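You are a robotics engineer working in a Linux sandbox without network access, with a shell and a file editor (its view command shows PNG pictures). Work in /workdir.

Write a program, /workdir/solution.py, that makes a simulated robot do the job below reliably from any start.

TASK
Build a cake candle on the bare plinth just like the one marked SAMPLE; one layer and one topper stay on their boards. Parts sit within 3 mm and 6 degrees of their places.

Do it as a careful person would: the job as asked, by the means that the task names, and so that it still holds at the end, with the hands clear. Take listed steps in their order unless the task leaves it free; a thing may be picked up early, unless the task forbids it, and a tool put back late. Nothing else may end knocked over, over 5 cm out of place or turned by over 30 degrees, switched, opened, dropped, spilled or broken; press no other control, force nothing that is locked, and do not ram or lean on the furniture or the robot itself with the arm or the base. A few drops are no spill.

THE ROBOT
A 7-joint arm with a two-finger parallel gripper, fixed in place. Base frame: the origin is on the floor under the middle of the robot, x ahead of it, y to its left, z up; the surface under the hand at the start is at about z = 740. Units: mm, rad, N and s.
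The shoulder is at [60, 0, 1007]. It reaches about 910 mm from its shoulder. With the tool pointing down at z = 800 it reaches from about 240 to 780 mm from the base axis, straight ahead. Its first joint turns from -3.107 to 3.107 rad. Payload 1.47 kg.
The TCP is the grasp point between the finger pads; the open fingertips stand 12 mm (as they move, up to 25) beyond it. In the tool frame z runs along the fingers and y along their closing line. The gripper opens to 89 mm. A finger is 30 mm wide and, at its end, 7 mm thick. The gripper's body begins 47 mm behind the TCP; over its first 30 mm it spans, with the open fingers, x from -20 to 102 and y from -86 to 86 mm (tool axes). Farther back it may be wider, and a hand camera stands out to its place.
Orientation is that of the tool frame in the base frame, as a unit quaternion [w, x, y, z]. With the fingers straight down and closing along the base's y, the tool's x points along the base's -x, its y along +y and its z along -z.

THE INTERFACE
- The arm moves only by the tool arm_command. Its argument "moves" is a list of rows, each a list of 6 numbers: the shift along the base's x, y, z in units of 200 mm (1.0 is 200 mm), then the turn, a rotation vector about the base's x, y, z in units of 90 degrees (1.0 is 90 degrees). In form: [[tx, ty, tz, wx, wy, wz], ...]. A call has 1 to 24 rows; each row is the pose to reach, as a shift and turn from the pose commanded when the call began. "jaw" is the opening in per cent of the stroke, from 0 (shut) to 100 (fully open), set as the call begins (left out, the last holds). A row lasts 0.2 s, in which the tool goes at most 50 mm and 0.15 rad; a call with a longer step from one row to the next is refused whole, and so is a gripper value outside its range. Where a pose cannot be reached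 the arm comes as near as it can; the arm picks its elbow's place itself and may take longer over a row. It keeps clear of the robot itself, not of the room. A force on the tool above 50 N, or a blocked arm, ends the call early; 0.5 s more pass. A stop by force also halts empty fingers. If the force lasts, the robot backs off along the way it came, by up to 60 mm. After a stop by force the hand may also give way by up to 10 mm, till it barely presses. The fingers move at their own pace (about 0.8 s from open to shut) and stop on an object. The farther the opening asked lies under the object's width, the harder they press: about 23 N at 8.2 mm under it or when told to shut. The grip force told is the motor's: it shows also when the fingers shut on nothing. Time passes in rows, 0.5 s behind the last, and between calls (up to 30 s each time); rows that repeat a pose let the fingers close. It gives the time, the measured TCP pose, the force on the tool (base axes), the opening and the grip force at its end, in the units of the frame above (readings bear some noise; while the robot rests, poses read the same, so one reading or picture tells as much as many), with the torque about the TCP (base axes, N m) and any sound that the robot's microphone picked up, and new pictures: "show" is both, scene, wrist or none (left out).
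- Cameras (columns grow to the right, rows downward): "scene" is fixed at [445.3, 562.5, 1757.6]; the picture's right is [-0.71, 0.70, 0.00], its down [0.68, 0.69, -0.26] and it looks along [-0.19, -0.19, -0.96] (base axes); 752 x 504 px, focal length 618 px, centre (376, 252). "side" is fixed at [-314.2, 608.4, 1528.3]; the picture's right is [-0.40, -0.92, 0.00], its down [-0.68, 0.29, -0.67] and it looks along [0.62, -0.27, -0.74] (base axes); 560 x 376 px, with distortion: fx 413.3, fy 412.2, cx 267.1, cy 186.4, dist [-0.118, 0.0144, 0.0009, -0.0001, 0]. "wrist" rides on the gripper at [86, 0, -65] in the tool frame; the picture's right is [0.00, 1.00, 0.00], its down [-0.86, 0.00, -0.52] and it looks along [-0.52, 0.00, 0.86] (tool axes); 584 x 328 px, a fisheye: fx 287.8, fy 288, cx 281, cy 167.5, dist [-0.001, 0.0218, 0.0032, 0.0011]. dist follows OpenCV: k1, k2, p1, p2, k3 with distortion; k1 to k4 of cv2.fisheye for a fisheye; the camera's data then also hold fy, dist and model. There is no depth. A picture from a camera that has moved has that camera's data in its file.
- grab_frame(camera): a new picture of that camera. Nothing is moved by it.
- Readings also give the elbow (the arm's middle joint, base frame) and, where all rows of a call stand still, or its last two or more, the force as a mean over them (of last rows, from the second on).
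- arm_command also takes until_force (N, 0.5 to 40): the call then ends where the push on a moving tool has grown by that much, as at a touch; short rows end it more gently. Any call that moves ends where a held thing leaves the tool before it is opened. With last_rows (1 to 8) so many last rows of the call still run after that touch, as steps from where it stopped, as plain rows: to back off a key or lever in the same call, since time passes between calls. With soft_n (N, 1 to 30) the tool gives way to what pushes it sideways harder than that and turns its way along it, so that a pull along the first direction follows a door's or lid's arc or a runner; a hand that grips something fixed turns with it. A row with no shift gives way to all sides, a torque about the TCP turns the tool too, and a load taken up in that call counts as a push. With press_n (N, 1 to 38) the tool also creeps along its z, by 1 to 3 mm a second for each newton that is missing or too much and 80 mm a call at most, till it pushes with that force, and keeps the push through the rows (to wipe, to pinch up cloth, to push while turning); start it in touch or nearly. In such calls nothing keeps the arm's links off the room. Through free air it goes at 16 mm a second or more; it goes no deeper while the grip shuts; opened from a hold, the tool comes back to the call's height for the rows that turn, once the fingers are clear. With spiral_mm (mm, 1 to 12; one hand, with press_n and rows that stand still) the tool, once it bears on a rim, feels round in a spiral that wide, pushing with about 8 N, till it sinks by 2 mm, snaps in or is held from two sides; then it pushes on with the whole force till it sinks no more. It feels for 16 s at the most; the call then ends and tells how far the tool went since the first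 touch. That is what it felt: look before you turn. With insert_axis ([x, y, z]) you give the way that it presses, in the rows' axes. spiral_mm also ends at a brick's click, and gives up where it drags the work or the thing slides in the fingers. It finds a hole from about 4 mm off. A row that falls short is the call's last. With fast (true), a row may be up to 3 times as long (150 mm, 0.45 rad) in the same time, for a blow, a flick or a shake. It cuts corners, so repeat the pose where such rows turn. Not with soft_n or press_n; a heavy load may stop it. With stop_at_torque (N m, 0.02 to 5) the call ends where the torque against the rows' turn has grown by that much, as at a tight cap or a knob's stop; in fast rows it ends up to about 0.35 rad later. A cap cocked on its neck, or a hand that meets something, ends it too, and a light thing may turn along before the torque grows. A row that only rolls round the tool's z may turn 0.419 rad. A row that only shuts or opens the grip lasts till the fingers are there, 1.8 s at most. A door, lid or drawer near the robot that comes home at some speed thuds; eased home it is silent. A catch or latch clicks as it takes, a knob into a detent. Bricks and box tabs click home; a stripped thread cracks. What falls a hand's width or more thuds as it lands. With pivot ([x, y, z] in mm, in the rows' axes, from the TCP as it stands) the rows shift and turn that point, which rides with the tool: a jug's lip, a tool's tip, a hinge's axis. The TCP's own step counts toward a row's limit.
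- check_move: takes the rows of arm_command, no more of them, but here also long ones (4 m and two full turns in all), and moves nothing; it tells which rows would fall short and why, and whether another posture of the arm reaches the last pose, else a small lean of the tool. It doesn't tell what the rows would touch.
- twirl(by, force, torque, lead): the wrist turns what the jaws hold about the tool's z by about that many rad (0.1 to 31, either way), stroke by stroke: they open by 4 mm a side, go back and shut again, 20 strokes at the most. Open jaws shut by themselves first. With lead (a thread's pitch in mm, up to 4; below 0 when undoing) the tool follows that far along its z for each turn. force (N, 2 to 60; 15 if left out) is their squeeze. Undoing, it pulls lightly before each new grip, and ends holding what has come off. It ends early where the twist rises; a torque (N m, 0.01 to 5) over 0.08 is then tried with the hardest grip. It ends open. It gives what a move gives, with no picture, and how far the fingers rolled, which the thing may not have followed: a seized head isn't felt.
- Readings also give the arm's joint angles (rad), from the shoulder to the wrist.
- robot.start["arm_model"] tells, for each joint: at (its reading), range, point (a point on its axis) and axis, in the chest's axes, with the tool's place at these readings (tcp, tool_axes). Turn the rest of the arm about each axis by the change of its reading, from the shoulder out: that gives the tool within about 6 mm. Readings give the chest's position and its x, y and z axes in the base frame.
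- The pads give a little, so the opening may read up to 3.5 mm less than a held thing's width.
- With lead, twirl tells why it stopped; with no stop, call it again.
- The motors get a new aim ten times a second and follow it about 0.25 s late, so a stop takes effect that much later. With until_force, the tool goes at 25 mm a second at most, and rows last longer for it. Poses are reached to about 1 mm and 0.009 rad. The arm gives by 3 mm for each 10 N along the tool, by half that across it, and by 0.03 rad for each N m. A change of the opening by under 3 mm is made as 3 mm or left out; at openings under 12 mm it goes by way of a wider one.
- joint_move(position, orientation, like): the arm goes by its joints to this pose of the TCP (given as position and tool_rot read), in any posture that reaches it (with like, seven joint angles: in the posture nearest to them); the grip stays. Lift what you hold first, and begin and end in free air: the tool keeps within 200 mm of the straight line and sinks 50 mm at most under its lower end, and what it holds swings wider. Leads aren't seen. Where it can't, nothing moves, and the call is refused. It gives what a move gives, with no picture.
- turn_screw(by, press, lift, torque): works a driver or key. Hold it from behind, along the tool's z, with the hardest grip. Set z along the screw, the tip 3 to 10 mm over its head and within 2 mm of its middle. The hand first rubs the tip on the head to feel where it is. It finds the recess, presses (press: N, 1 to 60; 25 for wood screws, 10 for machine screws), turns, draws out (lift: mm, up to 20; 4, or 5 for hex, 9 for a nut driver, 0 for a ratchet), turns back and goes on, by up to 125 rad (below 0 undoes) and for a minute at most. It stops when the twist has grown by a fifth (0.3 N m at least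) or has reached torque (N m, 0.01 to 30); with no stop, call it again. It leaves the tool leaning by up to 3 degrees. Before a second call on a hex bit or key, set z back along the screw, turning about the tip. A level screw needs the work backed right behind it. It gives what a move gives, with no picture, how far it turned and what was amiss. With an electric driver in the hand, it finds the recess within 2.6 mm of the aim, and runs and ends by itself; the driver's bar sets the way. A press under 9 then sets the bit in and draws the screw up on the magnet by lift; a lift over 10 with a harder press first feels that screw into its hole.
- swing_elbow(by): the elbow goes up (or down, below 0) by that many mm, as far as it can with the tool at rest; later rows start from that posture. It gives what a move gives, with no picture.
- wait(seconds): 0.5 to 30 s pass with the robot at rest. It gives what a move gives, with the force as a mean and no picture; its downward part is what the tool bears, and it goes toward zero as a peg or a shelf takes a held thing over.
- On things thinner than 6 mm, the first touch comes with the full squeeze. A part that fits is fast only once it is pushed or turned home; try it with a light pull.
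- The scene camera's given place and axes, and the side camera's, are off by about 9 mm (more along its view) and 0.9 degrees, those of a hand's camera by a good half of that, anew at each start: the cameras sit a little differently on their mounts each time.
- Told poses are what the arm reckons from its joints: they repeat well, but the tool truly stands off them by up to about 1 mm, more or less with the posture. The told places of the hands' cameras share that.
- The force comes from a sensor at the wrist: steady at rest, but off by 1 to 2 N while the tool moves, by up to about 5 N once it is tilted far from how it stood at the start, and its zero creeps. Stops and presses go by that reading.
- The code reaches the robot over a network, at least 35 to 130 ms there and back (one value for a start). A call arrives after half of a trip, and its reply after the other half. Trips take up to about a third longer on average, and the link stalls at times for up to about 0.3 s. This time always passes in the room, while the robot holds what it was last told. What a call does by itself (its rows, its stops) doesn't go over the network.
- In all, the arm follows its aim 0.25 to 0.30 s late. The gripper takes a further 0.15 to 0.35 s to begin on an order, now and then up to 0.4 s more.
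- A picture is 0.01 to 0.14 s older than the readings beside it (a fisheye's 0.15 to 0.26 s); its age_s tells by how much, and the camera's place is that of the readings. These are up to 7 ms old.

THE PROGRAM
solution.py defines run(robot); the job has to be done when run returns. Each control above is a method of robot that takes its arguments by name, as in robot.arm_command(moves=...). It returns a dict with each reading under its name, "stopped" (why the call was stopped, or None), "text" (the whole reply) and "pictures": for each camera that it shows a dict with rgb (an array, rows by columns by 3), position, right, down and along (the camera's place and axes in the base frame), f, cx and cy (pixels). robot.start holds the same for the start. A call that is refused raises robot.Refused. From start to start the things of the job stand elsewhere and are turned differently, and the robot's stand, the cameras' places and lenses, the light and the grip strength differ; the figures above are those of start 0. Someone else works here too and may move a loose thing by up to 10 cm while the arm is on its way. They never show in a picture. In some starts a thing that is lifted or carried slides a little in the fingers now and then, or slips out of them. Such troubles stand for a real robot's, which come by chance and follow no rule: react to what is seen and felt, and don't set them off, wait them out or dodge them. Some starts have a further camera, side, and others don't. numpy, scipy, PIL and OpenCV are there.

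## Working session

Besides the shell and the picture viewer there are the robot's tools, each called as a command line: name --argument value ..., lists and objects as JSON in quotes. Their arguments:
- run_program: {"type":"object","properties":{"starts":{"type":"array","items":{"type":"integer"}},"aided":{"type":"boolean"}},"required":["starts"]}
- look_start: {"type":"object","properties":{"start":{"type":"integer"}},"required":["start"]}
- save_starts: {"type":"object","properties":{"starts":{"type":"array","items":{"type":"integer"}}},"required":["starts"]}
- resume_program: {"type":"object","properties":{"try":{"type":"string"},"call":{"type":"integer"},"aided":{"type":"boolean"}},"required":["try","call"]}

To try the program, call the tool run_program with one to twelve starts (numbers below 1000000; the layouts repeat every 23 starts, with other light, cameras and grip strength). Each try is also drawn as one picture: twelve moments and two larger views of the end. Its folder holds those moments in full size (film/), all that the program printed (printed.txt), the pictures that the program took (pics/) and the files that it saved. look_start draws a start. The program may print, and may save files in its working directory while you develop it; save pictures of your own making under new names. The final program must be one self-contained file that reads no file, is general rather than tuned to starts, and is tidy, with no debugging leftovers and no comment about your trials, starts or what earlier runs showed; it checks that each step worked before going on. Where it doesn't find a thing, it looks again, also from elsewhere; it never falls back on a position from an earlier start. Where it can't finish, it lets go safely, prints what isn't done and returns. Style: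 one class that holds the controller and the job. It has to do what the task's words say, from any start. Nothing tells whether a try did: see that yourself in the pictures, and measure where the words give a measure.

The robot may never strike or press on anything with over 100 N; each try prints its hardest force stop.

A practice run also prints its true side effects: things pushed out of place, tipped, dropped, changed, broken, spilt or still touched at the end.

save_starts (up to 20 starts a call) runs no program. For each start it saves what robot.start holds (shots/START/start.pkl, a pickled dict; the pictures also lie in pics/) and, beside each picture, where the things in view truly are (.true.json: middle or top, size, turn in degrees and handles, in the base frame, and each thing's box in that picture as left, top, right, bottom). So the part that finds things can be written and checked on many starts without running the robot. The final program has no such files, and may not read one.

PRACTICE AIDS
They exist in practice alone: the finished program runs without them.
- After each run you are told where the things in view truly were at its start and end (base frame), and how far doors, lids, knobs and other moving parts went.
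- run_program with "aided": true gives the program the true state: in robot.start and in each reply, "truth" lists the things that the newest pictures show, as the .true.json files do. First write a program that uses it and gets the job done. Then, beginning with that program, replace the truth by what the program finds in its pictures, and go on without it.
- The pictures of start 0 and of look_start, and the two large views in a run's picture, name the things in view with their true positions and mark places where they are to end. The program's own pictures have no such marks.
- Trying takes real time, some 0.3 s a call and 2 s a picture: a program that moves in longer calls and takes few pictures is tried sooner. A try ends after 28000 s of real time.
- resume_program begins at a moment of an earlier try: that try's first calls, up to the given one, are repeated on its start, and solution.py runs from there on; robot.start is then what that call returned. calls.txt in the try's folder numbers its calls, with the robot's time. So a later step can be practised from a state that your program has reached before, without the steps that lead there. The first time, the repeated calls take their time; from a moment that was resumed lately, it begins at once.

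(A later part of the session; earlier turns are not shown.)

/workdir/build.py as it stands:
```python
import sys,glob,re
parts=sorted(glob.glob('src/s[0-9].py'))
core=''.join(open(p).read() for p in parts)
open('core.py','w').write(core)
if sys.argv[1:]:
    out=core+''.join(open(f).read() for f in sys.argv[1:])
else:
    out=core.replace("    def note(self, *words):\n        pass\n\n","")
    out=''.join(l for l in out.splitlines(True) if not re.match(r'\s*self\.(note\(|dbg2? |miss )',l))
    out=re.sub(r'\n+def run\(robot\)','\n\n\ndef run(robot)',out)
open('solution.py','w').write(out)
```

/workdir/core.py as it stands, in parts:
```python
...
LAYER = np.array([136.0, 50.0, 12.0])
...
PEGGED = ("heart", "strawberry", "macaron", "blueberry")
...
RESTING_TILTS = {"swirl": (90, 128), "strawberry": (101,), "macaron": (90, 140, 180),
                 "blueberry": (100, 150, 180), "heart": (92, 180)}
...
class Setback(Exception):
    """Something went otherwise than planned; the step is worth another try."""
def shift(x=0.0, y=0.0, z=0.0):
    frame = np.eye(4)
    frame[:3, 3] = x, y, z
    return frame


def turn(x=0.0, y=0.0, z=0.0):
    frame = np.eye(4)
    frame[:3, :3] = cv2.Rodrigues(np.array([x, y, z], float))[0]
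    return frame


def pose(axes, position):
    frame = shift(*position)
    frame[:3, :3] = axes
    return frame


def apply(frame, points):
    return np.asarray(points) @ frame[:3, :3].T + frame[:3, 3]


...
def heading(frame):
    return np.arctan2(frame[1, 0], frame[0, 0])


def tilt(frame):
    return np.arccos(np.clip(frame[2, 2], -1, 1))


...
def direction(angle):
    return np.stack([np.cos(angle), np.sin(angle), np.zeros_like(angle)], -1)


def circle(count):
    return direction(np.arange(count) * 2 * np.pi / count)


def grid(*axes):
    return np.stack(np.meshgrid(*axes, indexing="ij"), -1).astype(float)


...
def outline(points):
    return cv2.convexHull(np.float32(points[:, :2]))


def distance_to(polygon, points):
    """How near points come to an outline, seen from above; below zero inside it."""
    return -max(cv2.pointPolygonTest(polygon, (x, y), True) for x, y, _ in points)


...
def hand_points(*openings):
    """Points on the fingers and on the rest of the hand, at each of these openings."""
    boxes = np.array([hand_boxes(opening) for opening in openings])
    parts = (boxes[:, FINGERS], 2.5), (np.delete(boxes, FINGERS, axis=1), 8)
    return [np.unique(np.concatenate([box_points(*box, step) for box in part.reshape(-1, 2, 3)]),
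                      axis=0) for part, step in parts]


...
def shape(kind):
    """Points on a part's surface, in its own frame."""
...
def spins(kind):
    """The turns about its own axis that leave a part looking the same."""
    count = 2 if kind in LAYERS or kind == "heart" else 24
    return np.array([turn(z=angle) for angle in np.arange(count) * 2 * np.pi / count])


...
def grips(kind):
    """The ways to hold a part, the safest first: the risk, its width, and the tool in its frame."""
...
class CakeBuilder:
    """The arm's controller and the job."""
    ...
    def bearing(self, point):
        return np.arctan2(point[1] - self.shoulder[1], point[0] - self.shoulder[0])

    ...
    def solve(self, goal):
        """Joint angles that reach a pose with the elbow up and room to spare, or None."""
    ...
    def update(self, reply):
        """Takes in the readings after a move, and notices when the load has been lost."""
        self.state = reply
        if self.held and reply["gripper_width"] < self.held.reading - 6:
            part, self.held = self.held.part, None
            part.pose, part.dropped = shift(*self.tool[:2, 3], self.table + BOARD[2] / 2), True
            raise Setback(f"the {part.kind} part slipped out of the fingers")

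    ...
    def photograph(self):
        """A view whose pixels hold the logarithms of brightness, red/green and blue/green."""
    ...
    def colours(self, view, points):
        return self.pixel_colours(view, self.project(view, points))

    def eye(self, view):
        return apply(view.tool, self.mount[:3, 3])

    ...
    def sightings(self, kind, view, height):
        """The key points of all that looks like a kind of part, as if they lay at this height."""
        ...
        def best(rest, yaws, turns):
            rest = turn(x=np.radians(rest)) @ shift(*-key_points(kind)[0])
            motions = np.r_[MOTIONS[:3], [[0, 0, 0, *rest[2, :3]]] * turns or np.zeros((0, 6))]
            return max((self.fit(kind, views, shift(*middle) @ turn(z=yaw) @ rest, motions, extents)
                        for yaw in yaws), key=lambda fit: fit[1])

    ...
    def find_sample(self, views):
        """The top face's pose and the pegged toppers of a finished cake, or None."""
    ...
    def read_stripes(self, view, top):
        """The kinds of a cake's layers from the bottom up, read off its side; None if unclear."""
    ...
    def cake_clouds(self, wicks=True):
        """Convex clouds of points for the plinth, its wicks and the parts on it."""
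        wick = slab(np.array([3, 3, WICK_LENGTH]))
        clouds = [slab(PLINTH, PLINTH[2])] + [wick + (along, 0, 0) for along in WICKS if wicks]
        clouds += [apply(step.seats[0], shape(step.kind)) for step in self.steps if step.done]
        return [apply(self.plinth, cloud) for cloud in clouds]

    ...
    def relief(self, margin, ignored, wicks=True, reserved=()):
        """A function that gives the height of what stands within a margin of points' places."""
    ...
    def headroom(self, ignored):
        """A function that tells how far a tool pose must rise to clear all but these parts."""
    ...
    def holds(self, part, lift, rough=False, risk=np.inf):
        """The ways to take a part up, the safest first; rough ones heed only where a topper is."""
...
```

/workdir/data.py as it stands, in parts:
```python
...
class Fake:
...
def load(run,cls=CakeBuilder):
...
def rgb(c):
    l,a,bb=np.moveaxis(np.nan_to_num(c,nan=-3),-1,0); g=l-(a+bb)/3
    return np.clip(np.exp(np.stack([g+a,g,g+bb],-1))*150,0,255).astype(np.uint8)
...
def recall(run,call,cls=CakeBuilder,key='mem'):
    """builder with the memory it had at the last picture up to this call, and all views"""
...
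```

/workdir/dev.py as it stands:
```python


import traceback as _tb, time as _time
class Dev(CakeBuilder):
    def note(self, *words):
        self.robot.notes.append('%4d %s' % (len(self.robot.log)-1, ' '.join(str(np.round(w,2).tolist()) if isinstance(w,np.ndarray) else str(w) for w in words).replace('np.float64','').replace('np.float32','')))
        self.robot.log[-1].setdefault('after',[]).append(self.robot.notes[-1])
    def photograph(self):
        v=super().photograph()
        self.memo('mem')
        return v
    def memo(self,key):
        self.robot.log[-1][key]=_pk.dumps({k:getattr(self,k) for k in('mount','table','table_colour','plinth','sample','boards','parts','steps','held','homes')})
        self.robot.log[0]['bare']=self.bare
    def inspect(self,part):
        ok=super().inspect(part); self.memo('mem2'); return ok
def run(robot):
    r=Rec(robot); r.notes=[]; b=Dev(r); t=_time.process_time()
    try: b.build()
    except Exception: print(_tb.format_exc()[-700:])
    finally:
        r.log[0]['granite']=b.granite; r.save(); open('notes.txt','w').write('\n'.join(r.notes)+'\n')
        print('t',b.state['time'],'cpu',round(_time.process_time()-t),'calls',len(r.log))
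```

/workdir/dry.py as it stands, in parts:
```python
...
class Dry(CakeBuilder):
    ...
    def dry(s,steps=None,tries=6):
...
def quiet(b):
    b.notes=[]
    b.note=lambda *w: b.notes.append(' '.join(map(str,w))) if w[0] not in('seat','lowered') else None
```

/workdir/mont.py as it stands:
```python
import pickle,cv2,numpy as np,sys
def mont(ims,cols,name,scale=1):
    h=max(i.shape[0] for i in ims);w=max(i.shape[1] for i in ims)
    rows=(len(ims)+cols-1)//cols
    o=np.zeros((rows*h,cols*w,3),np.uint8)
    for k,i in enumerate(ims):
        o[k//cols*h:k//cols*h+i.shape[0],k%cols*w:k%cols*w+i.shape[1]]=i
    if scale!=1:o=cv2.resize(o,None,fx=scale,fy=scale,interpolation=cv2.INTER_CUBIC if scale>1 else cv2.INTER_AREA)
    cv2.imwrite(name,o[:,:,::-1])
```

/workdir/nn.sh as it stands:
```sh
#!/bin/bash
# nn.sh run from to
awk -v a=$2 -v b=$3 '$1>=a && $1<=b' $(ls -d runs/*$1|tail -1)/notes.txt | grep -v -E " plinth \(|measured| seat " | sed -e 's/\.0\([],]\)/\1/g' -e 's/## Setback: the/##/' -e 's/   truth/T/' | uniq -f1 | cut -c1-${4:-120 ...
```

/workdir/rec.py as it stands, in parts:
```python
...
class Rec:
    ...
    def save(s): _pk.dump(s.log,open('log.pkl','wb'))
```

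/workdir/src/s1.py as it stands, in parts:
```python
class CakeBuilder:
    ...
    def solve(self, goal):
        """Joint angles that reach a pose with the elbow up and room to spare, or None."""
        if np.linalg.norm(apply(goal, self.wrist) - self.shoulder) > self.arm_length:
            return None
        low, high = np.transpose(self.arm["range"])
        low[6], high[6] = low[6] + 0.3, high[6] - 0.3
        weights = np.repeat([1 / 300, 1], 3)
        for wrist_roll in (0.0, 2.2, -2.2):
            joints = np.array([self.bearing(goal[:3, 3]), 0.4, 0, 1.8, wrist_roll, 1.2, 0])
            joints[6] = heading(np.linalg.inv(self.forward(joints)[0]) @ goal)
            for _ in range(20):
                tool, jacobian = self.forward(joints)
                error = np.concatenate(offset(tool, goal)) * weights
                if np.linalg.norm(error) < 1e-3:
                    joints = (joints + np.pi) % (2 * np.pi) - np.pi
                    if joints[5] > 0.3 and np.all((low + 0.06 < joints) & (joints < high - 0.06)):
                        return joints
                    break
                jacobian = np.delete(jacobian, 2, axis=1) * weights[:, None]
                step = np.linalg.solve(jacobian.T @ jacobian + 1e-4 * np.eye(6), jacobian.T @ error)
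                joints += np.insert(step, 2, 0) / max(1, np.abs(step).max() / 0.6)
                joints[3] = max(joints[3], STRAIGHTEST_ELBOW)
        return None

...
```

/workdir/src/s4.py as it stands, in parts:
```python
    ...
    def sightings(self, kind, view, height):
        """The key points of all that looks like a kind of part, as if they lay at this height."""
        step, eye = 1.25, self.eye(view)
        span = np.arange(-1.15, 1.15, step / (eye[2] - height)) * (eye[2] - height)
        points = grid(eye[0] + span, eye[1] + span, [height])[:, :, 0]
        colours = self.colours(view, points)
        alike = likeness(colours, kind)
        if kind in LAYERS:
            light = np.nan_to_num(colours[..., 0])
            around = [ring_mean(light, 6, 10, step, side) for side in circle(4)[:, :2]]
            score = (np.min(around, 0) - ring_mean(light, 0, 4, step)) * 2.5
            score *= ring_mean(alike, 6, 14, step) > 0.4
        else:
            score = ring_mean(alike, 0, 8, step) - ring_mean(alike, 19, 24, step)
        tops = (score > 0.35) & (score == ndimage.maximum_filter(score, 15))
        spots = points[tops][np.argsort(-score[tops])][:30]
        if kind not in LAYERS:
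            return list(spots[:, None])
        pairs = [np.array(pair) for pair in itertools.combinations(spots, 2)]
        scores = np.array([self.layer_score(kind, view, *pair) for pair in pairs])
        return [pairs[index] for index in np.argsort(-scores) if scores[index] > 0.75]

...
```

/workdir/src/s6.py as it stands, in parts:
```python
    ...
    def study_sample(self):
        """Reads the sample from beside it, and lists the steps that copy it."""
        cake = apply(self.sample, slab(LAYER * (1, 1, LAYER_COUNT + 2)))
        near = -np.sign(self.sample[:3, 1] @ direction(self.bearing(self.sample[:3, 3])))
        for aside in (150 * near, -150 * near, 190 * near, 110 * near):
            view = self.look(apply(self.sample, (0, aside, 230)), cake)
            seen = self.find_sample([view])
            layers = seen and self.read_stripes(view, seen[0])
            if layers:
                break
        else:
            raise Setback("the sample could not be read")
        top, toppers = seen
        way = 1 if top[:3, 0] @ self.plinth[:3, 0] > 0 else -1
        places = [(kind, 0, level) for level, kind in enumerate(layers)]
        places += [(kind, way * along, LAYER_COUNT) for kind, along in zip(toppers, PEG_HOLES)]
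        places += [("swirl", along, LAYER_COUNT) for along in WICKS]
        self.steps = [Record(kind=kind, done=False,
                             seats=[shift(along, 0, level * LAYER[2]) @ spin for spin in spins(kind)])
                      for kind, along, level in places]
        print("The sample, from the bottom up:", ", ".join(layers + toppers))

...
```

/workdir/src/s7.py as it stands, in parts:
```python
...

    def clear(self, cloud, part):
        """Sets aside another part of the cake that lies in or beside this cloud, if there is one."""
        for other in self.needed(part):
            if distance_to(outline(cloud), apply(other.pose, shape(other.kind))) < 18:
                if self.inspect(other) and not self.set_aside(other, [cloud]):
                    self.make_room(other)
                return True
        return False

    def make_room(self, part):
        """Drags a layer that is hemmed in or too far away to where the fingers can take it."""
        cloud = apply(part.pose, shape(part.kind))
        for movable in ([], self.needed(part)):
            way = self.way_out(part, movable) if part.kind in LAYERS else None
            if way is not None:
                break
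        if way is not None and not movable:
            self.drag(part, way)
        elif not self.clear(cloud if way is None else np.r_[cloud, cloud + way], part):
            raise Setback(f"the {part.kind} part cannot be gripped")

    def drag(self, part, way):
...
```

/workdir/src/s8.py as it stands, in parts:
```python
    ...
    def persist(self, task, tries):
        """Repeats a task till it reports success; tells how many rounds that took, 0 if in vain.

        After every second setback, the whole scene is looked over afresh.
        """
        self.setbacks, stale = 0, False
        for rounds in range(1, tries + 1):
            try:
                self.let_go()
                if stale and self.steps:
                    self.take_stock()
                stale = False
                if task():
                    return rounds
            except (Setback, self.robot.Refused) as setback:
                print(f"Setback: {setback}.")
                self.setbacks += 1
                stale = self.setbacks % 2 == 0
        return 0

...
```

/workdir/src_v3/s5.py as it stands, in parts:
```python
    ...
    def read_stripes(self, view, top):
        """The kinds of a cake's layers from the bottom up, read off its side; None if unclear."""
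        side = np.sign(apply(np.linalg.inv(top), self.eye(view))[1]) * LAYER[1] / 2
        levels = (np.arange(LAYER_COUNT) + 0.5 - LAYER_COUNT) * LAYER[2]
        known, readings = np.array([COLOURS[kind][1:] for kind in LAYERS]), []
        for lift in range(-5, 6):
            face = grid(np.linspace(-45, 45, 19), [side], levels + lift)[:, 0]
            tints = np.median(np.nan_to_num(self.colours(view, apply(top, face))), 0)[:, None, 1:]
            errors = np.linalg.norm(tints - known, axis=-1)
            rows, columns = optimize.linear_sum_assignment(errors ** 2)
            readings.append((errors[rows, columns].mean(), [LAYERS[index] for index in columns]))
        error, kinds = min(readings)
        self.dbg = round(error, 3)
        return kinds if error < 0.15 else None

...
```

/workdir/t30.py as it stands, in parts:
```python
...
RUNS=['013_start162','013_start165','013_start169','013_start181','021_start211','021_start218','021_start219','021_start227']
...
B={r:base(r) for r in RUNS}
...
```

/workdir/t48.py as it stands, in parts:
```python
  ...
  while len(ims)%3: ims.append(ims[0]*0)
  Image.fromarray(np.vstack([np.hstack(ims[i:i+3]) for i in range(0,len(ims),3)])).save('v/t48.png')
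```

View /workdir/runs/029_start401/film.png

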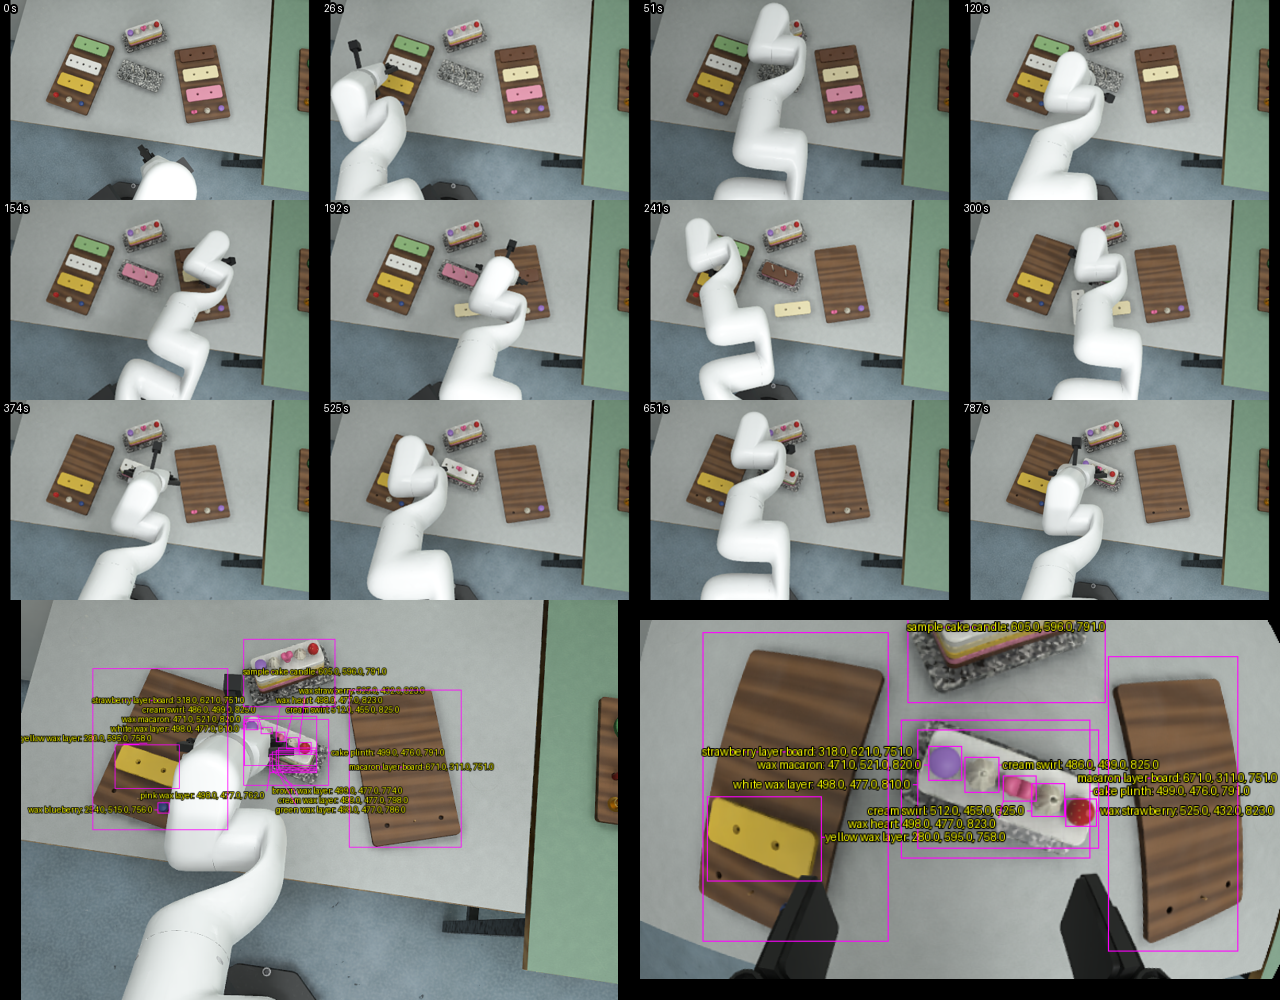

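```bash
cd /workdir && ./nn.sh 029_start401 0 60 | cut -c1-170 | head; cat > t50.py <<'EOF'
from data import *
from PIL import Image
b,V,L=recall('029_start401',48)
cs=[c for c in V if 38<=c<=46]; print(cs,[V[c].tag for c in cs])
c=[i for i,e in enumerate(L) if any('The sample' in a for a in e.get('after',[]))][0]
v=V[c]; seen=b.find_sample([v]); print(c,seen[0][:3,3],np.degrees(heading(seen[0])),seen[1],b.sample[:3,3],b.read_stripes(v,seen[0]),b.dbg, apply(np.linalg.inv(seen[0]),b.eye(v)))
Image.fromarray(v.rgb).resize((1168,656),Image.LANCZOS).save('v/t50.png')
top=seen[0]; side = np.sign(apply(np.linalg.inv(top), b.eye(v))[1]) * LAYER[1] / 2
z=np.arange(-78,10,2.); C=np.median(np.nan_to_num(b.colours(v,apply(top,grid(np.linspace(-45,45,19),[side],z)[:,0]))),0)
for a,c in zip(z,C): print(a,c.round(2))
EOF
python3 t50.py
```

```text
  44 ## The sample, from the bottom up: pink, brown, green, cream, white, heart, strawberry, macaron
  48 T pink [650, 270, 758] tilt 0 yaw -28.0 | found [1.1, -0.9, -0.7] tilt 0
  48 pick pink [-0, 0, 24.1] 0.0 
  51 close pink 0.88 [-0.8, 0.4, 0]
  58 thread [0, 0, 0] 19.9
[39, 42, 44, 46] ['', '', '', '']
44 [605.87 594.94 815.29] 163.30075576600635 ['heart', 'strawberry', 'macaron'] [607.34 595.77 755.29] ['pink', 'brown', 'green', 'cream', 'white'] 0.14 [ 34.68 -58.64 169.59]
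-78.0 [-1.29  0.05 -0.06]
-76.0 [-1.31  0.07 -0.06]
-74.0 [-1.29  0.08 -0.07]
-72.0 [-1.23  0.11 -0.06]
-70.0 [-1.17  0.13 -0.07]
-68.0 [-1.12  0.16 -0.06]
-66.0 [-1.07  0.19 -0.05]
-64.0 [-0.99  0.22 -0.03]
-62.0 [-0.92  0.25 -0.02]
-60.0 [-0.83  0.28 -0.  ]
-58.0 [-0.74  0.29  0.01]
-56.0 [-0.66  0.31  0.01]
-54.0 [-0.58  0.31  0.  ]
-52.0 [-0.54  0.31 -0.02]
-50.0 [-0.51  0.3  -0.05]
-48.0 [-0.48  0.29 -0.09]
-46.0 [-0.47  0.28 -0.16]
-44.0 [-0.46  0.26 -0.23]
-42.0 [-0.44  0.23 -0.3 ]
-40.0 [-0.43  0.2  -0.35]
-38.0 [-0.41  0.18 -0.4 ]
-36.0 [-0.39  0.16 -0.42]
-34.0 [-0.38  0.14 -0.42]
-32.0 [-0.35  0.12 -0.39]
-30.0 [-0.29  0.1  -0.35]
-28.0 [-0.22  0.08 -0.29]
-26.0 [-0.18  0.07 -0.25]
-24.0 [-0.17  0.06 -0.21]
-22.0 [-0.18  0.05 -0.18]
-20.0 [-0.17  0.04 -0.15]
-18.0 [-0.13  0.03 -0.12]
-16.0 [-0.08  0.02 -0.09]
-14.0 [-0.04  0.01 -0.07]
-12.0 [ 0.01  0.01 -0.05]
-10.0 [ 0.05  0.01 -0.04]
-8.0 [ 0.1   0.01 -0.03]
-6.0 [ 0.14  0.01 -0.03]
-4.0 [ 0.15  0.01 -0.03]
-2.0 [ 0.18  0.01 -0.03]
0.0 [ 0.21  0.01 -0.02]
2.0 [ 0.23  0.02 -0.02]
4.0 [ 0.24  0.02 -0.02]
6.0 [ 0.25  0.02 -0.02]
8.0 [ 0.25  0.02 -0.02]
```

View /workdir/v/t50.png

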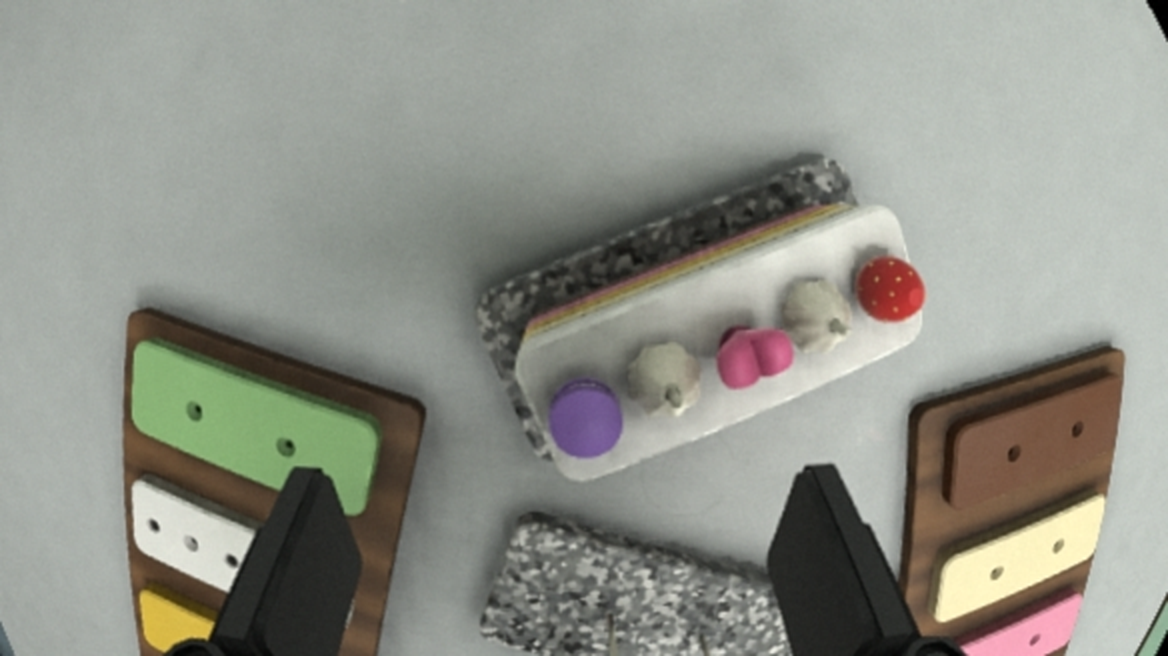

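```bash
cd /workdir && cat > t51.py <<'EOF'
from data import *
from PIL import Image
b,V,L=recall('029_start401',48)
v=V[42]; seen=b.find_sample([v]); print(seen)
h=b.table+76+11
for k in PEGGED: print(k,[p[0].round() for p in b.sightings(k,v,h)[:3]])
print(b.sample[:3,3],np.degrees(heading(b.sample)),apply(np.linalg.inv(b.sample),b.eye(v)))
print(b.read_stripes(v,b.sample@shift(z=60)),b.dbg)
Image.fromarray(v.rgb).resize((1168,656),Image.LANCZOS).save('v/t50.png')
EOF
python3 t51.py
```

```text
None
heart [array([609., 603., 826.])]
strawberry [array([658., 581., 826.])]
macaron []
blueberry []
[607.34 595.77 755.29] -17.32916195864868 [ -25.67 -193.12  231.04]
['brown', 'pink', 'yellow', 'cream', 'white'] 0.025
```

View /workdir/v/t50.png

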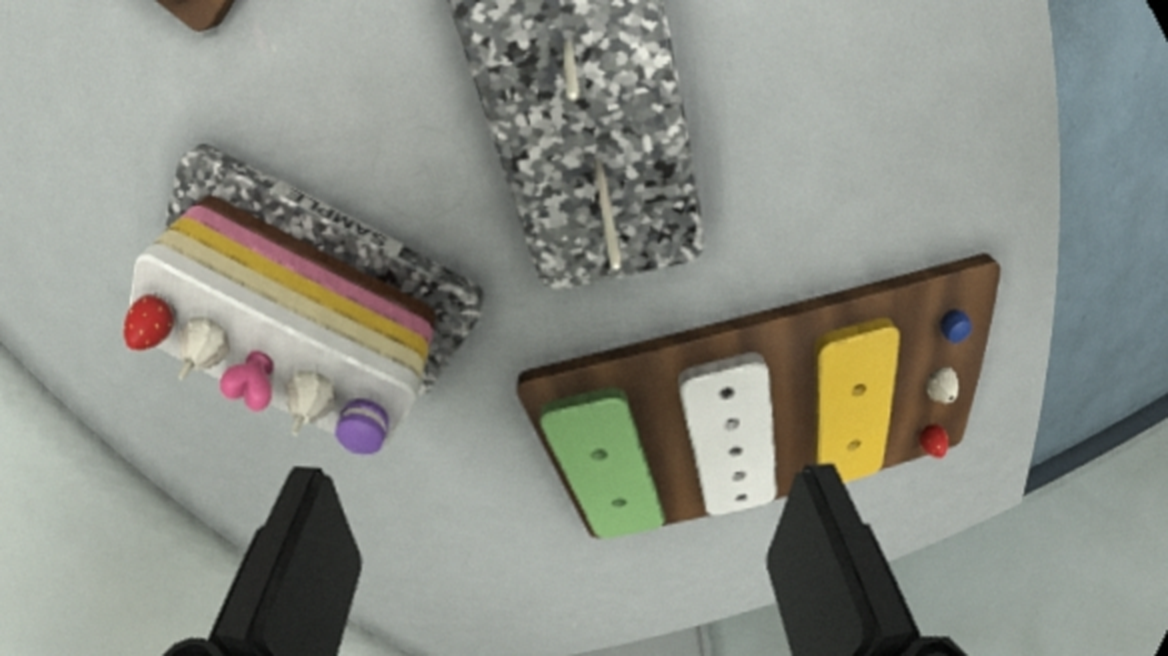

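```bash
cd /workdir && python3 - <<'EOF'
def sub(f,a,b):
    s=open(f).read(); assert s.count(a)==1,(f,a,s.count(a)); open(f,'w').write(s.replace(a,b))
sub('src/s4.py','''        step, eye = 1.25, self.eye(view)
        span = np.arange(-1.15, 1.15, step / (eye[2] - height)) * (eye[2] - height)
''','''        step, eye = 1.25, self.eye(view)
        reach = max(1.15 * (eye[2] - height), 280)
        span = np.arange(-reach, reach, step)
''')
EOF
python3 build.py; cat > t52.py <<'EOF'
from data import *
import multiprocessing as mp, os
def one(path):
    run=path.split('/')[1]
    if os.path.getsize(path)>4e8: return
    L=pickle.load(open(path,'rb'))
    c=[i for i,e in enumerate(L) if 'mem' in e and not pickle.loads(e['mem'])['steps'] and pickle.loads(e['mem'])['sample'] is not None][:4] if any('mem' in e for e in L[:60]) else []
    out=[]
    for i in c:
        f=Fake(); f.start=L[0]['reply']; b=CakeBuilder(f)
        for k,v in pickle.loads(L[i]['mem']).items(): setattr(b,k,v)
        b.state=[e['reply'] for e in L[:i+1] if 'tool_rot' in e['reply']][-1]; f.reply=L[i]['reply']; v=b.photograph()
        out.append((run,i,{k:getattr(b,k) for k in('mount','table','table_colour','sample','lens')},v))
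    return out
if __name__=='__main__':
    R=[]
    for p in sorted(glob.glob('runs/*/log.pkl')):
        if int(p[5:8])>=13: R+=one(p) or []
    pickle.dump(R,open('cache/samples.pkl','wb')); print(len(R))
EOF
timeout 500 python3 t52.py; du -sh runs; df -h . | tail -1
```

```text
91
14G	runs
/dev/vda        252G   17G   65G  21% /
```

```bash
cd /workdir && cat > t53.py <<'EOF'
from data import *
R=pickle.load(open('cache/samples.pkl','rb')); rows=[]
TRUE=['brown','pink','yellow','cream','white']
for run,i,m,v in R:
    b=CakeBuilder.__new__(CakeBuilder); b.__dict__.update(m)
    seen=b.find_sample([v]); top=b.sample@shift(z=60); e=apply(np.linalg.inv(top),b.eye(v))
    k2=b.read_stripes(v,top); e2=b.dbg
    if seen is None: print(run,i,'no sample',e.round(),e2,k2==TRUE); continue
    k=b.read_stripes(v,seen[0]); d=apply(np.linalg.inv(top),seen[0][:3,3])
    rows.append((b.dbg,e2,(abs(e[1])-25)/(e[2]+30),*np.abs(d[:2])))
    if k!=TRUE or k2!=TRUE or b.dbg>0.06 or e2>0.06 or sorted(seen[1])!=['heart','macaron','strawberry'] or seen[1][0]!='heart': print(run,i,e.round(),b.dbg,k==TRUE,e2,k2==TRUE,seen[1])
print(np.percentile(rows,[0,5,50,95,100],axis=0).round(3))
EOF
python3 t53.py
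```

```text
020_start219 46 [-25.   2. 170.] 0.284 False 0.281 False ['heart', 'strawberry', 'macaron']
020_start219 48 no sample [   0. -190.  170.] 0.031 True
020_start221 45 [-57.  11. 170.] 0.286 False 0.281 False ['heart', 'strawberry', 'macaron']
021_start219 128 [-28.   2. 171.] 0.284 False 0.281 False ['heart', 'strawberry', 'macaron']
021_start219 130 no sample [   1. -189.  169.] 0.03 True
022_start244 44 [-57.  10. 170.] 0.285 False 0.279 False ['heart', 'strawberry', 'macaron']
023_start234 45 [ 16.   0. 170.] 0.277 False 0.277 False ['heart', 'strawberry', 'macaron']
024_start311 46 [-25.   1. 170.] 0.284 False 0.282 False ['heart', 'strawberry', 'macaron']
026_start313 86 [-56.  11. 170.] 0.285 False 0.277 False ['heart', 'strawberry', 'macaron']
029_start401 44 [-36.  57. 170.] 0.14 False 0.143 False ['heart', 'strawberry', 'macaron']
[[ 0.02  0.02 -0.12  0.04  0.31]
 [ 0.03  0.03 -0.07  0.06  0.49]
 [ 0.03  0.03  0.63  0.85  1.49]
 [ 0.28  0.28  0.87  2.4   3.3 ]
 [ 0.29  0.28  0.87  3.63  6.15]]
```

```bash
cd /workdir && cat > t54.py <<'EOF'
from data import *
from PIL import Image
R=pickle.load(open('cache/samples.pkl','rb')); ims=[]
for run,i,m,v in R:
    if run!='020_start219': continue
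    b=CakeBuilder.__new__(CakeBuilder); b.__dict__.update(m); top=b.sample@shift(z=60)
    print(i,apply(np.linalg.inv(top),b.eye(v)).round(),{k:[apply(np.linalg.inv(top),p[0]).round() for p in b.sightings(k,v,b.table+87)[:3]] for k in PEGGED})
    ims.append(rgb(v.image-b.table_colour))
Image.fromarray(np.vstack([np.hstack(ims[:2]),np.hstack(ims[2:4])])).save('v/t50.png')
EOF
python3 t54.py | cut -c1-260
```

```text
43 [ -12. -199.  170.] {'heart': [array([-1.,  0., 11.])], 'strawberry': [array([51., -4., 11.]), array([-273., -222.,   11.])], 'macaron': [array([-52.,  -2.,  11.])], 'blueberry': [array([-204., -250.,   11.])]}
46 [-25.   2. 170.] {'heart': [array([-1., -1., 11.])], 'strawberry': [array([51., -2., 11.])], 'macaron': [array([-51.,  -1.,  11.])], 'blueberry': []}
48 [   0. -190.  170.] {'heart': [array([-1.,  1., 11.])], 'strawberry': [array([50., -3., 11.]), array([-267., -218.,   11.])], 'macaron': [], 'blueberry': [array([-200., -247.,   11.])]}
51 [ -13. -158.  171.] {'heart': [array([-0.,  2., 11.])], 'strawberry': [array([50., -4., 11.])], 'macaron': [array([-51.,  -0.,  11.])], 'blueberry': []}
```

View /workdir/v/t50.png

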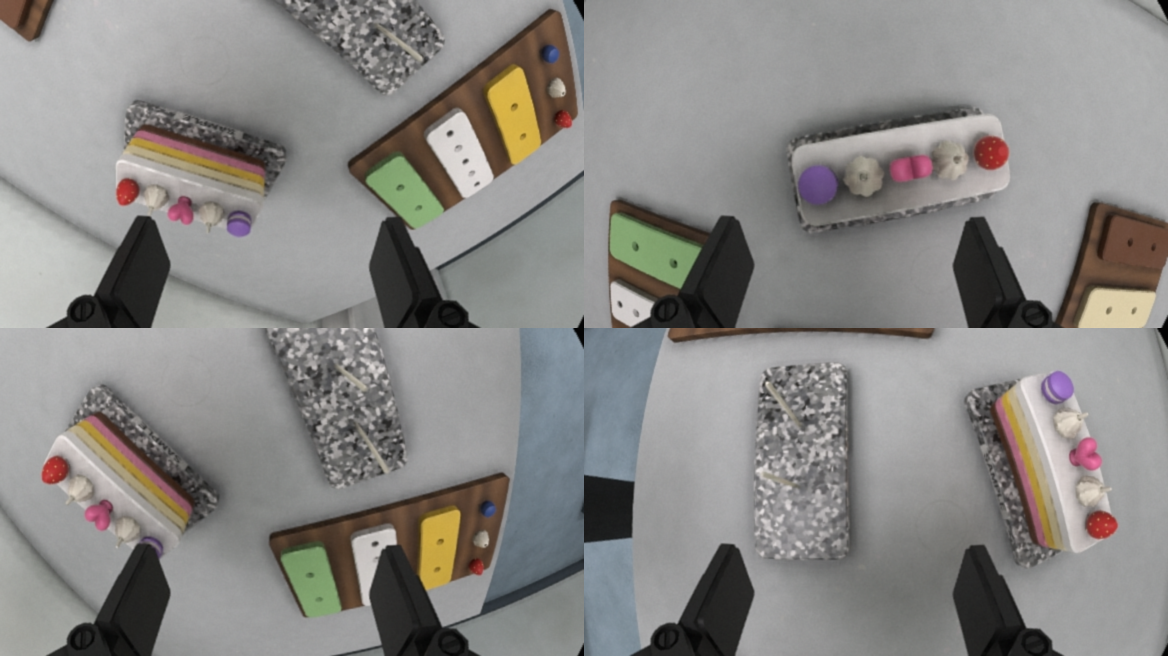

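```bash
cd /workdir && python3 - <<'EOF'
def sub(f,a,b):
    s=open(f).read(); assert s.count(a)==1,(f,a,s.count(a)); open(f,'w').write(s.replace(a,b))
sub('src/s5.py','''        side = np.sign(apply(np.linalg.inv(top), self.eye(view))[1]) * LAYER[1] / 2
''','''        _, aside, above = apply(np.linalg.inv(top), self.eye(view))
        side = np.sign(aside) * LAYER[1] / 2
''')
sub('src/s5.py','''return kinds if error < 0.15 else None''','''return kinds if error < 0.08 and abs(aside) > above / 2 else None''')
sub('src/s6.py','''for aside in (150 * near, -150 * near, 190 * near, 110 * near):''','''for aside in near * np.array([150, 110, 190, -150]):''')
EOF
python3 build.py; sed -i 's/^print(np.perc.*/G=np.array([r for r in rows if r[2]>0.3]); print(np.percentile(G,[0,5,50,95,100],axis=0).round(3))/' t53.py; python3 t53.py | tail -5; ls runs/029_start405; cat > t55.py <<'EOF'
from data import *
L=pickle.load(open('runs/029_start405/log.pkl','rb'))[:330]
import os; os.makedirs('runs/999_start405',exist_ok=True); pickle.dump(L,open('runs/999_start405/log.pkl','wb'))
EOF
ls -la runs/029_start405/log.pkl
```

```text
[[0.02 0.02 0.59 0.04 0.31]
 [0.03 0.03 0.6  0.06 0.49]
 [0.03 0.03 0.63 0.82 1.53]
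 [0.04 0.04 0.87 2.37 3.45]
 [0.04 0.04 0.87 3.63 6.15]]
calls.txt
film
film.png
log.pkl
notes.txt
pics
printed.txt
solution.py
-rw-r--r-- 1 agent agent 776138234 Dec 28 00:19 runs/029_start405/log.pkl
```

```bash
cd /workdir && python3 t55.py && rm runs/029_start405/log.pkl && cat > t56.py <<'EOF'
from data import *
b,V,L=recall('999_start405',319,key='mem2')
print([(q.kind,q.pose[:3,3].round()) for q in b.parts])
p=[q for q in b.parts if q.kind=='swirl' and q.pose[2,3]<745][0]; print(apply(np.linalg.inv(b.plinth),p.pose[:3,3]))
lift=b.headroom([p]); R=b.relief(1.5,[p]),b.relief(5,[p])
for play in (14,7):
  n=0; best=[]
  for risk,w,g in grips('swirl'):
    for t in p.pose@spins('swirl')@g:
        if t[2,2]<-0.7 and abs(t[2,1])<0.6:
            need=[(r(apply(t,P))-apply(t,P)[:,2]).max()+s for P,r,s in zip(hand_points(w,w+play),R,(1.4,4))]
            best.append((max(need),need,round(np.pi-tilt(g),1),g[:3,3].round(1),round(np.degrees(heading(np.linalg.inv(b.plinth)@t))),t))
  best.sort(key=lambda x:x[0]); print(play,sum(x[0]<=0 for x in best))
  for x in best[:8]: print(np.round(x[1],1),*x[2:5],b.solve(x[5]) is not None)
EOF
python3 t56.py
```

```text
[('green', array([332., 650., 752.])), ('blueberry', array([214., 451., 752.])), ('swirl', array([554., 220., 752.])), ('swirl', array([420., 340., 740.]))]
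[-25.13  52.36 -16.  ]
14 2
[ -0.1 -17.5] 0.0 [ 9.   0.  26.4] 90 False
[ -0.1 -17.5] 0.0 [12.   0.  26.4] 90 False
[  1.2 -17.5] 0.0 [12.   0.  26.4] 105 False
[  1.4 -16. ] 0.0 [ 9.   0.  24.9] 90 False
[  1.4 -16. ] 0.0 [12.   0.  24.9] 90 False
[  2.7 -16. ] 0.0 [12.   0.  24.9] 105 False
[  2.9 -14.5] 0.0 [ 9.   0.  23.4] 90 False
[  2.9 -14.5] 0.0 [12.   0.  23.4] 90 False
7 2
[ -0.1 -17.5] 0.0 [ 9.   0.  26.4] 90 False
[ -0.1 -17.5] 0.0 [12.   0.  26.4] 90 False
[  1.4 -16. ] 0.0 [ 9.   0.  24.9] 90 False
[  1.4 -16. ] 0.0 [12.   0.  24.9] 90 False
[  1.7 -17.5] 0.0 [12.   0.  26.4] 105 False
[  2.9 -14.5] 0.0 [ 9.   0.  23.4] 90 False
[  2.9 -14.5] 0.0 [12.   0.  23.4] 90 False
[  3.2 -16. ] 0.0 [12.   0.  24.9] 105 False
```

```bash
cd /workdir && cat > t57.py <<'EOF'
# toppers close against the plinth
from t30 import *
def case3(seed):
    rng=np.random.default_rng(seed); run=RUNS[seed%len(RUNS)]; start,mems,bare=B[run]
    f=Fake(); f.start=start; b=Dry(f); n=int(rng.integers(5,10))
    for k,v in pickle.loads(mems[n]).items(): setattr(b,k,v)
    for q in b.parts: q.dropped=False
    b.bare=bare; quiet(b); st=b.steps[n]; p=[q for q in b.parts if q.kind==st.kind][0]; P=shape(p.kind)
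    ground=b.relief(0,[p]); O=outline(b.cake_clouds()[0]); out=direction(b.bearing(b.plinth[:3,3]))
    for _ in range(10000):
        t=rng.choice([0 if p.kind=='swirl' else RESTING_TILTS[p.kind][0],*RESTING_TILTS[p.kind]])
        att=turn(z=rng.uniform(0,6.28)*(t>0))@turn(x=np.radians(t))
        T=b.plinth@shift(rng.uniform(-115,115),rng.uniform(-70,70))@att; C=apply(T,P); g=ground(C)
        if g.max()>b.table+5 or distance_to(O,C[::3])>5 or (T-b.plinth)[:3,3]@out>30: continue
        T[2,3]+=g.max()-C[:,2].min(); p.pose=T; break
    where=apply(np.linalg.inv(b.plinth),T[:3,3]).round(); t0=time.time()
    try: ok=b.dry([st],8)
    except Exception as e: ok=False; b.notes.append(repr(e))
    return seed,ok,run[-3:],p.kind,where,round(np.degrees(tilt(T))),round(time.time()-t0),b.notes
if __name__=='__main__':
    a,z=map(int,sys.argv[1:3])
    with mp.Pool(2) as pool: R=pool.map(case3,range(a,z),1)
    print(sum(r[1] for r in R),len(R),'time',np.percentile([r[6] for r in R],[50,90,100]),'actions',np.bincount([sum(n.startswith(('pick','drag')) for n in r[7]) for r in R]))
    for r in R:
        if not r[1]: print(*r[:7],' | '.join(r[7])[:60])
EOF
python3 -c "
import pickle
print(pickle.load(open('shots/0/start.pkl','rb'))['arm_model']['range'])"; timeout 560 python3 t57.py 0 60
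```

```text
[[-3.05433, 3.05433], [-2.02458, 2.05949], [-3.05433, 3.05433], [-0.05236, 3.15905], [-3.05433, 3.05433], [-1.65806, 3.10669], [-3.05433, 3.05433]]
53 60 time [ 2.   6.1 10. ] actions [ 7  6 20 17  7  3]
14 False 219 heart [-9. 55.  7.] 180 3 SETBACK the heart part cannot be gripped
22 False 219 swirl [37. 45. -5.] 90 2 SETBACK the swirl part cannot be gripped
29 False 218 swirl [102. -25.  -5.] 90 2 SETBACK the swirl part cannot be gripped
30 False 219 heart [-11.  62.  -9.] 92 2 SETBACK the heart part cannot be gripped
43 False 181 macaron [ 60. -52.  -5.] 90 3 SETBACK the macaron part cannot be gripped
45 False 218 swirl [61. 44. -5.] 90 2 SETBACK the swirl part cannot be gripped
55 False 227 swirl [ 42. -55.  -5.] 90 2 SETBACK the swirl part cannot be gripped
```

```bash
cd /workdir && cat > t58.py <<'EOF'
import t57
from t57 import *
from PIL import Image
ims=[]
class Stop(Exception): pass
def grab(s,steps,n): raise Stop(s,steps[0])
for seed in map(int,sys.argv[1:]):
    keep={}
    def dry(s,steps,n): keep['b']=s; keep['st']=steps[0]; return True
    Dry.dry=dry; case3(seed); b=keep['b']; p=[q for q in b.parts if q.kind==keep['st'].kind][0]
    R=b.relief(0,[]); c=p.pose[:3,3]
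    G=grid(np.arange(150,-150,-1)+c[0],np.arange(150,-150,-1)+c[1]); H=R(G)-b.table
    im=cv2.applyColorMap(np.uint8(np.clip(H*2.4,0,255)),cv2.COLORMAP_TURBO)[...,::-1].copy(); cv2.circle(im,(150,150),2,(255,255,255),-1)
    lift=b.headroom([p]); cnt=lambda r: len(list(itertools.islice(b.holds(p,lift,r),50)))
    n=cnt(True),cnt(False); b.solve=lambda g:1; m=cnt(True),cnt(False)
    cv2.putText(im,f'{seed} r{np.linalg.norm(c[:2]-b.shoulder[:2]):.0f} {n} {m}',(5,20),0,0.55,(255,255,255),1); ims.append(im)
while len(ims)%4: ims.append(ims[0]*0)
Image.fromarray(np.vstack([np.hstack(ims[i:i+4]) for i in range(0,len(ims),4)])).save('v/t48.png')
EOF
python3 t58.py 14 22 29 30 43 45 55
```

```text
(no output)
```

View /workdir/v/t48.png

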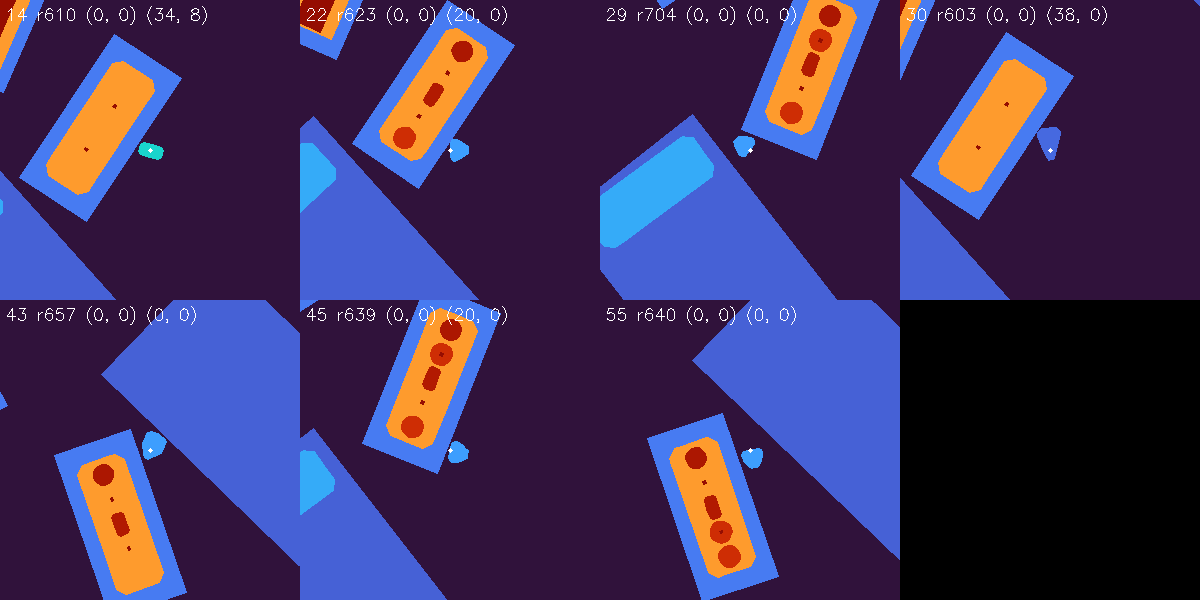

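```bash
cd /workdir && cat res.py cfg.py e6.py; grep -n "^ *31[0-9]\|^ *32[0-2]" runs/029_start405/calls.txt | cut -c1-120
```

```text
def recall_into(b, run, call, key='mem'):
    L=_pk.load(open(f'/workdir/runs/{run}/log.pkl','rb'))
    i=max(i for i,e in enumerate(L[:call+1]) if key in e); b.bare=L[0].get('bare')
    for k,v in _pk.loads(L[i][key]).items(): setattr(b,k,v)
    b.granite=L[0].get('granite')
    return L

RUN,CALL,NSTEPS='026_start313',428,1
SETUP="b.last_rest['macaron']=shift(0,0,0)"


def run(robot):
    r=Rec(robot); r.notes=[]
    L0=_pk.load(open(f'/workdir/runs/{RUN}/log.pkl','rb')); now=robot.start; r.start=L0[0]['reply']; r.log[0]['reply']=r.start
    b=Dev(r); L=recall_into(b,RUN,CALL); b.state=dict([e['reply'] for e in L[:CALL+1] if 'tool_rot' in e['reply']][-1]); del L,L0
    b.held=None; exec(SETUP)
    try:
        for step in [s for s in b.steps if not s.done][:NSTEPS]:
            if not b.persist(functools.partial(b.work_on,step),TRIES): print('FAILED',step.kind); break
        b.persist(lambda:True,3)
    except Exception: print(_tb.format_exc()[-700:])
    finally:
        r.log[0]['granite']=b.granite; r.save(); open('notes.txt','w').write('\n'.join(r.notes)+'\n')
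310:310 532.3 s arm_command
311:311 534.1 s arm_command
312:312 538.1 s arm_command
313:313 538.2 s grab_frame
314:314 540.8 s arm_command
315:315 540.9 s grab_frame
316:316 544.3 s arm_command
317:317 544.3 s grab_frame
318:318 546.2 s arm_command
319:319 546.2 s grab_frame
320:320 554.0 s arm_command
321:321 554.1 s grab_frame
322:322 556.1 s arm_command
```

```bash
cd /workdir && python3 - <<'EOF'
def sub(f,a,b):
    s=open(f).read(); assert s.count(a)==1,(f,a,s.count(a)); open(f,'w').write(s.replace(a,b))
sub('src/s1.py','''        low, high = np.transpose(self.arm["range"])
        low[6], high[6] = low[6] + 0.3, high[6] - 0.3
''','''        # The last joint keeps well off its stops till setbacks call for every way there is.
        spare = np.r_[np.full(6, 0.06), 0.36 if self.setbacks < 2 else -0.1]
        low, high = np.transpose(self.arm["range"]) + (spare, -spare)
''')
sub('src/s1.py','''np.all((low + 0.06 < joints) & (joints < high - 0.06))''','''np.all((low < joints) & (joints < high))''')
sub('src/s7.py','''    def clear(self, cloud, part):
        """Sets aside another part of the cake that lies in or beside this cloud, if there is one."""
''','''    def clear(self, cloud, part, depth=0):
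        """Sets aside another needed part that lies in or beside this cloud, if there is one."""
''')
sub('src/s7.py','''                    self.make_room(other)
''','''                    self.make_room(other, depth + 1)
''')
sub('src/s7.py','''    def make_room(self, part):
        """Drags a layer that is hemmed in or too far away to where the fingers can take it."""
''','''    def make_room(self, part, depth=0):
        """Drags a layer that can't be gripped into the open, or moves what hems a part in."""
''')
sub('src/s7.py','''        elif not self.clear(cloud if way is None else np.r_[cloud, cloud + way], part):
            raise Setback(f"the {part.kind} part cannot be gripped")
''','''            return
        swept = cloud if way is None else np.r_[cloud, cloud + way]
        if depth > 2 or not self.clear(swept, part, depth):
            raise Setback(f"the {part.kind} part cannot be gripped")
''')
sub('src/s8.py','''            except (Setback, self.robot.Refused) as setback:''','''            except (Setback, self.robot.Refused, np.linalg.LinAlgError) as setback:''')
EOF
cat > cfg.py <<'EOF'

RUN,CALL,NSTEPS='999_start405',315,1
SETUP="b.parts=[p for p in b.parts if p.pose[0,3]<500]"
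EOF
python3 build.py rec.py dev.py res.py cfg.py e6.py
```

```text
(no output)
```

resume_program --try "029_start405" --call 315 --aided true

```text
start 405: the program ran to its end; ended at 694 s after 80 calls; force stops 0; side effects: none; picture: runs/030_start405/film.png
truly, at the start (base frame, mm): cake plinth middle [442.0, 394.0, 791.0], turned -49.0 degrees; brown wax layer middle [752.0, 330.0, 758.0], turned -60.0 degrees; pink wax layer middle [614.0, 249.0, 758.0], turned -60.0 degrees; yellow wax layer middle [222.0, 535.0, 758.0], turned -44.0 degrees; cream wax layer middle [683.0, 289.0, 758.0], turned -60.0 degrees; white wax layer middle [277.0, 593.0, 758.0], turned -44.0 degrees; cream swirl middle [176.0, 487.0, 761.0], turned -44.0 degrees; cream swirl middle [557.0, 216.0, 761.0], turned -60.0 degrees; wax macaron middle [583.0, 171.0, 756.0], turned -60.0 degrees; wax heart middle [531.0, 261.0, 759.0], turned -60.0 degrees; wax strawberry middle [139.0, 523.0, 759.0], turned -44.0 degrees; wax blueberry middle [214.0, 451.0, 756.0], turned -44.0 degrees
truly, at the end (base frame, mm): cake plinth middle [442.0, 394.0, 791.0], turned -49.0 degrees; brown wax layer middle [442.0, 394.0, 762.0], turned -49.0 degrees; pink wax layer middle [443.0, 394.0, 774.0], turned -48.0 degrees; yellow wax layer middle [442.0, 395.0, 786.0], turned -49.0 degrees; cream wax layer middle [443.0, 395.0, 798.0], turned -49.0 degrees; white wax layer middle [443.0, 394.0, 810.0], turned -49.0 degrees; cream swirl middle [459.0, 375.0, 825.0], turned -13.0 degrees; cream swirl middle [557.0, 215.0, 761.0], turned -60.0 degrees; wax macaron middle [408.0, 433.0, 820.0], turned -93.0 degrees; wax heart middle [443.0, 394.0, 823.0], turned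 -49.0 degrees; wax strawberry middle [477.0, 355.0, 823.0], turned -159.0 degrees; wax blueberry middle [214.0, 451.0, 756.0], turned -44.0 degrees; macaron layer board middle [653.0, 272.0, 751.0], turned -60.0 degrees; strawberry layer board middle [254.0, 568.0, 751.0], turned -44.0 degrees; green wax layer middle [332.0, 650.0, 758.0], turned -44.0 degrees; sample cake candle middle [606.0, 611.0, 791.0], turned -16.0 degrees
Setback: the swirl part cannot be gripped.
Setback: the swirl part cannot be gripped.
```

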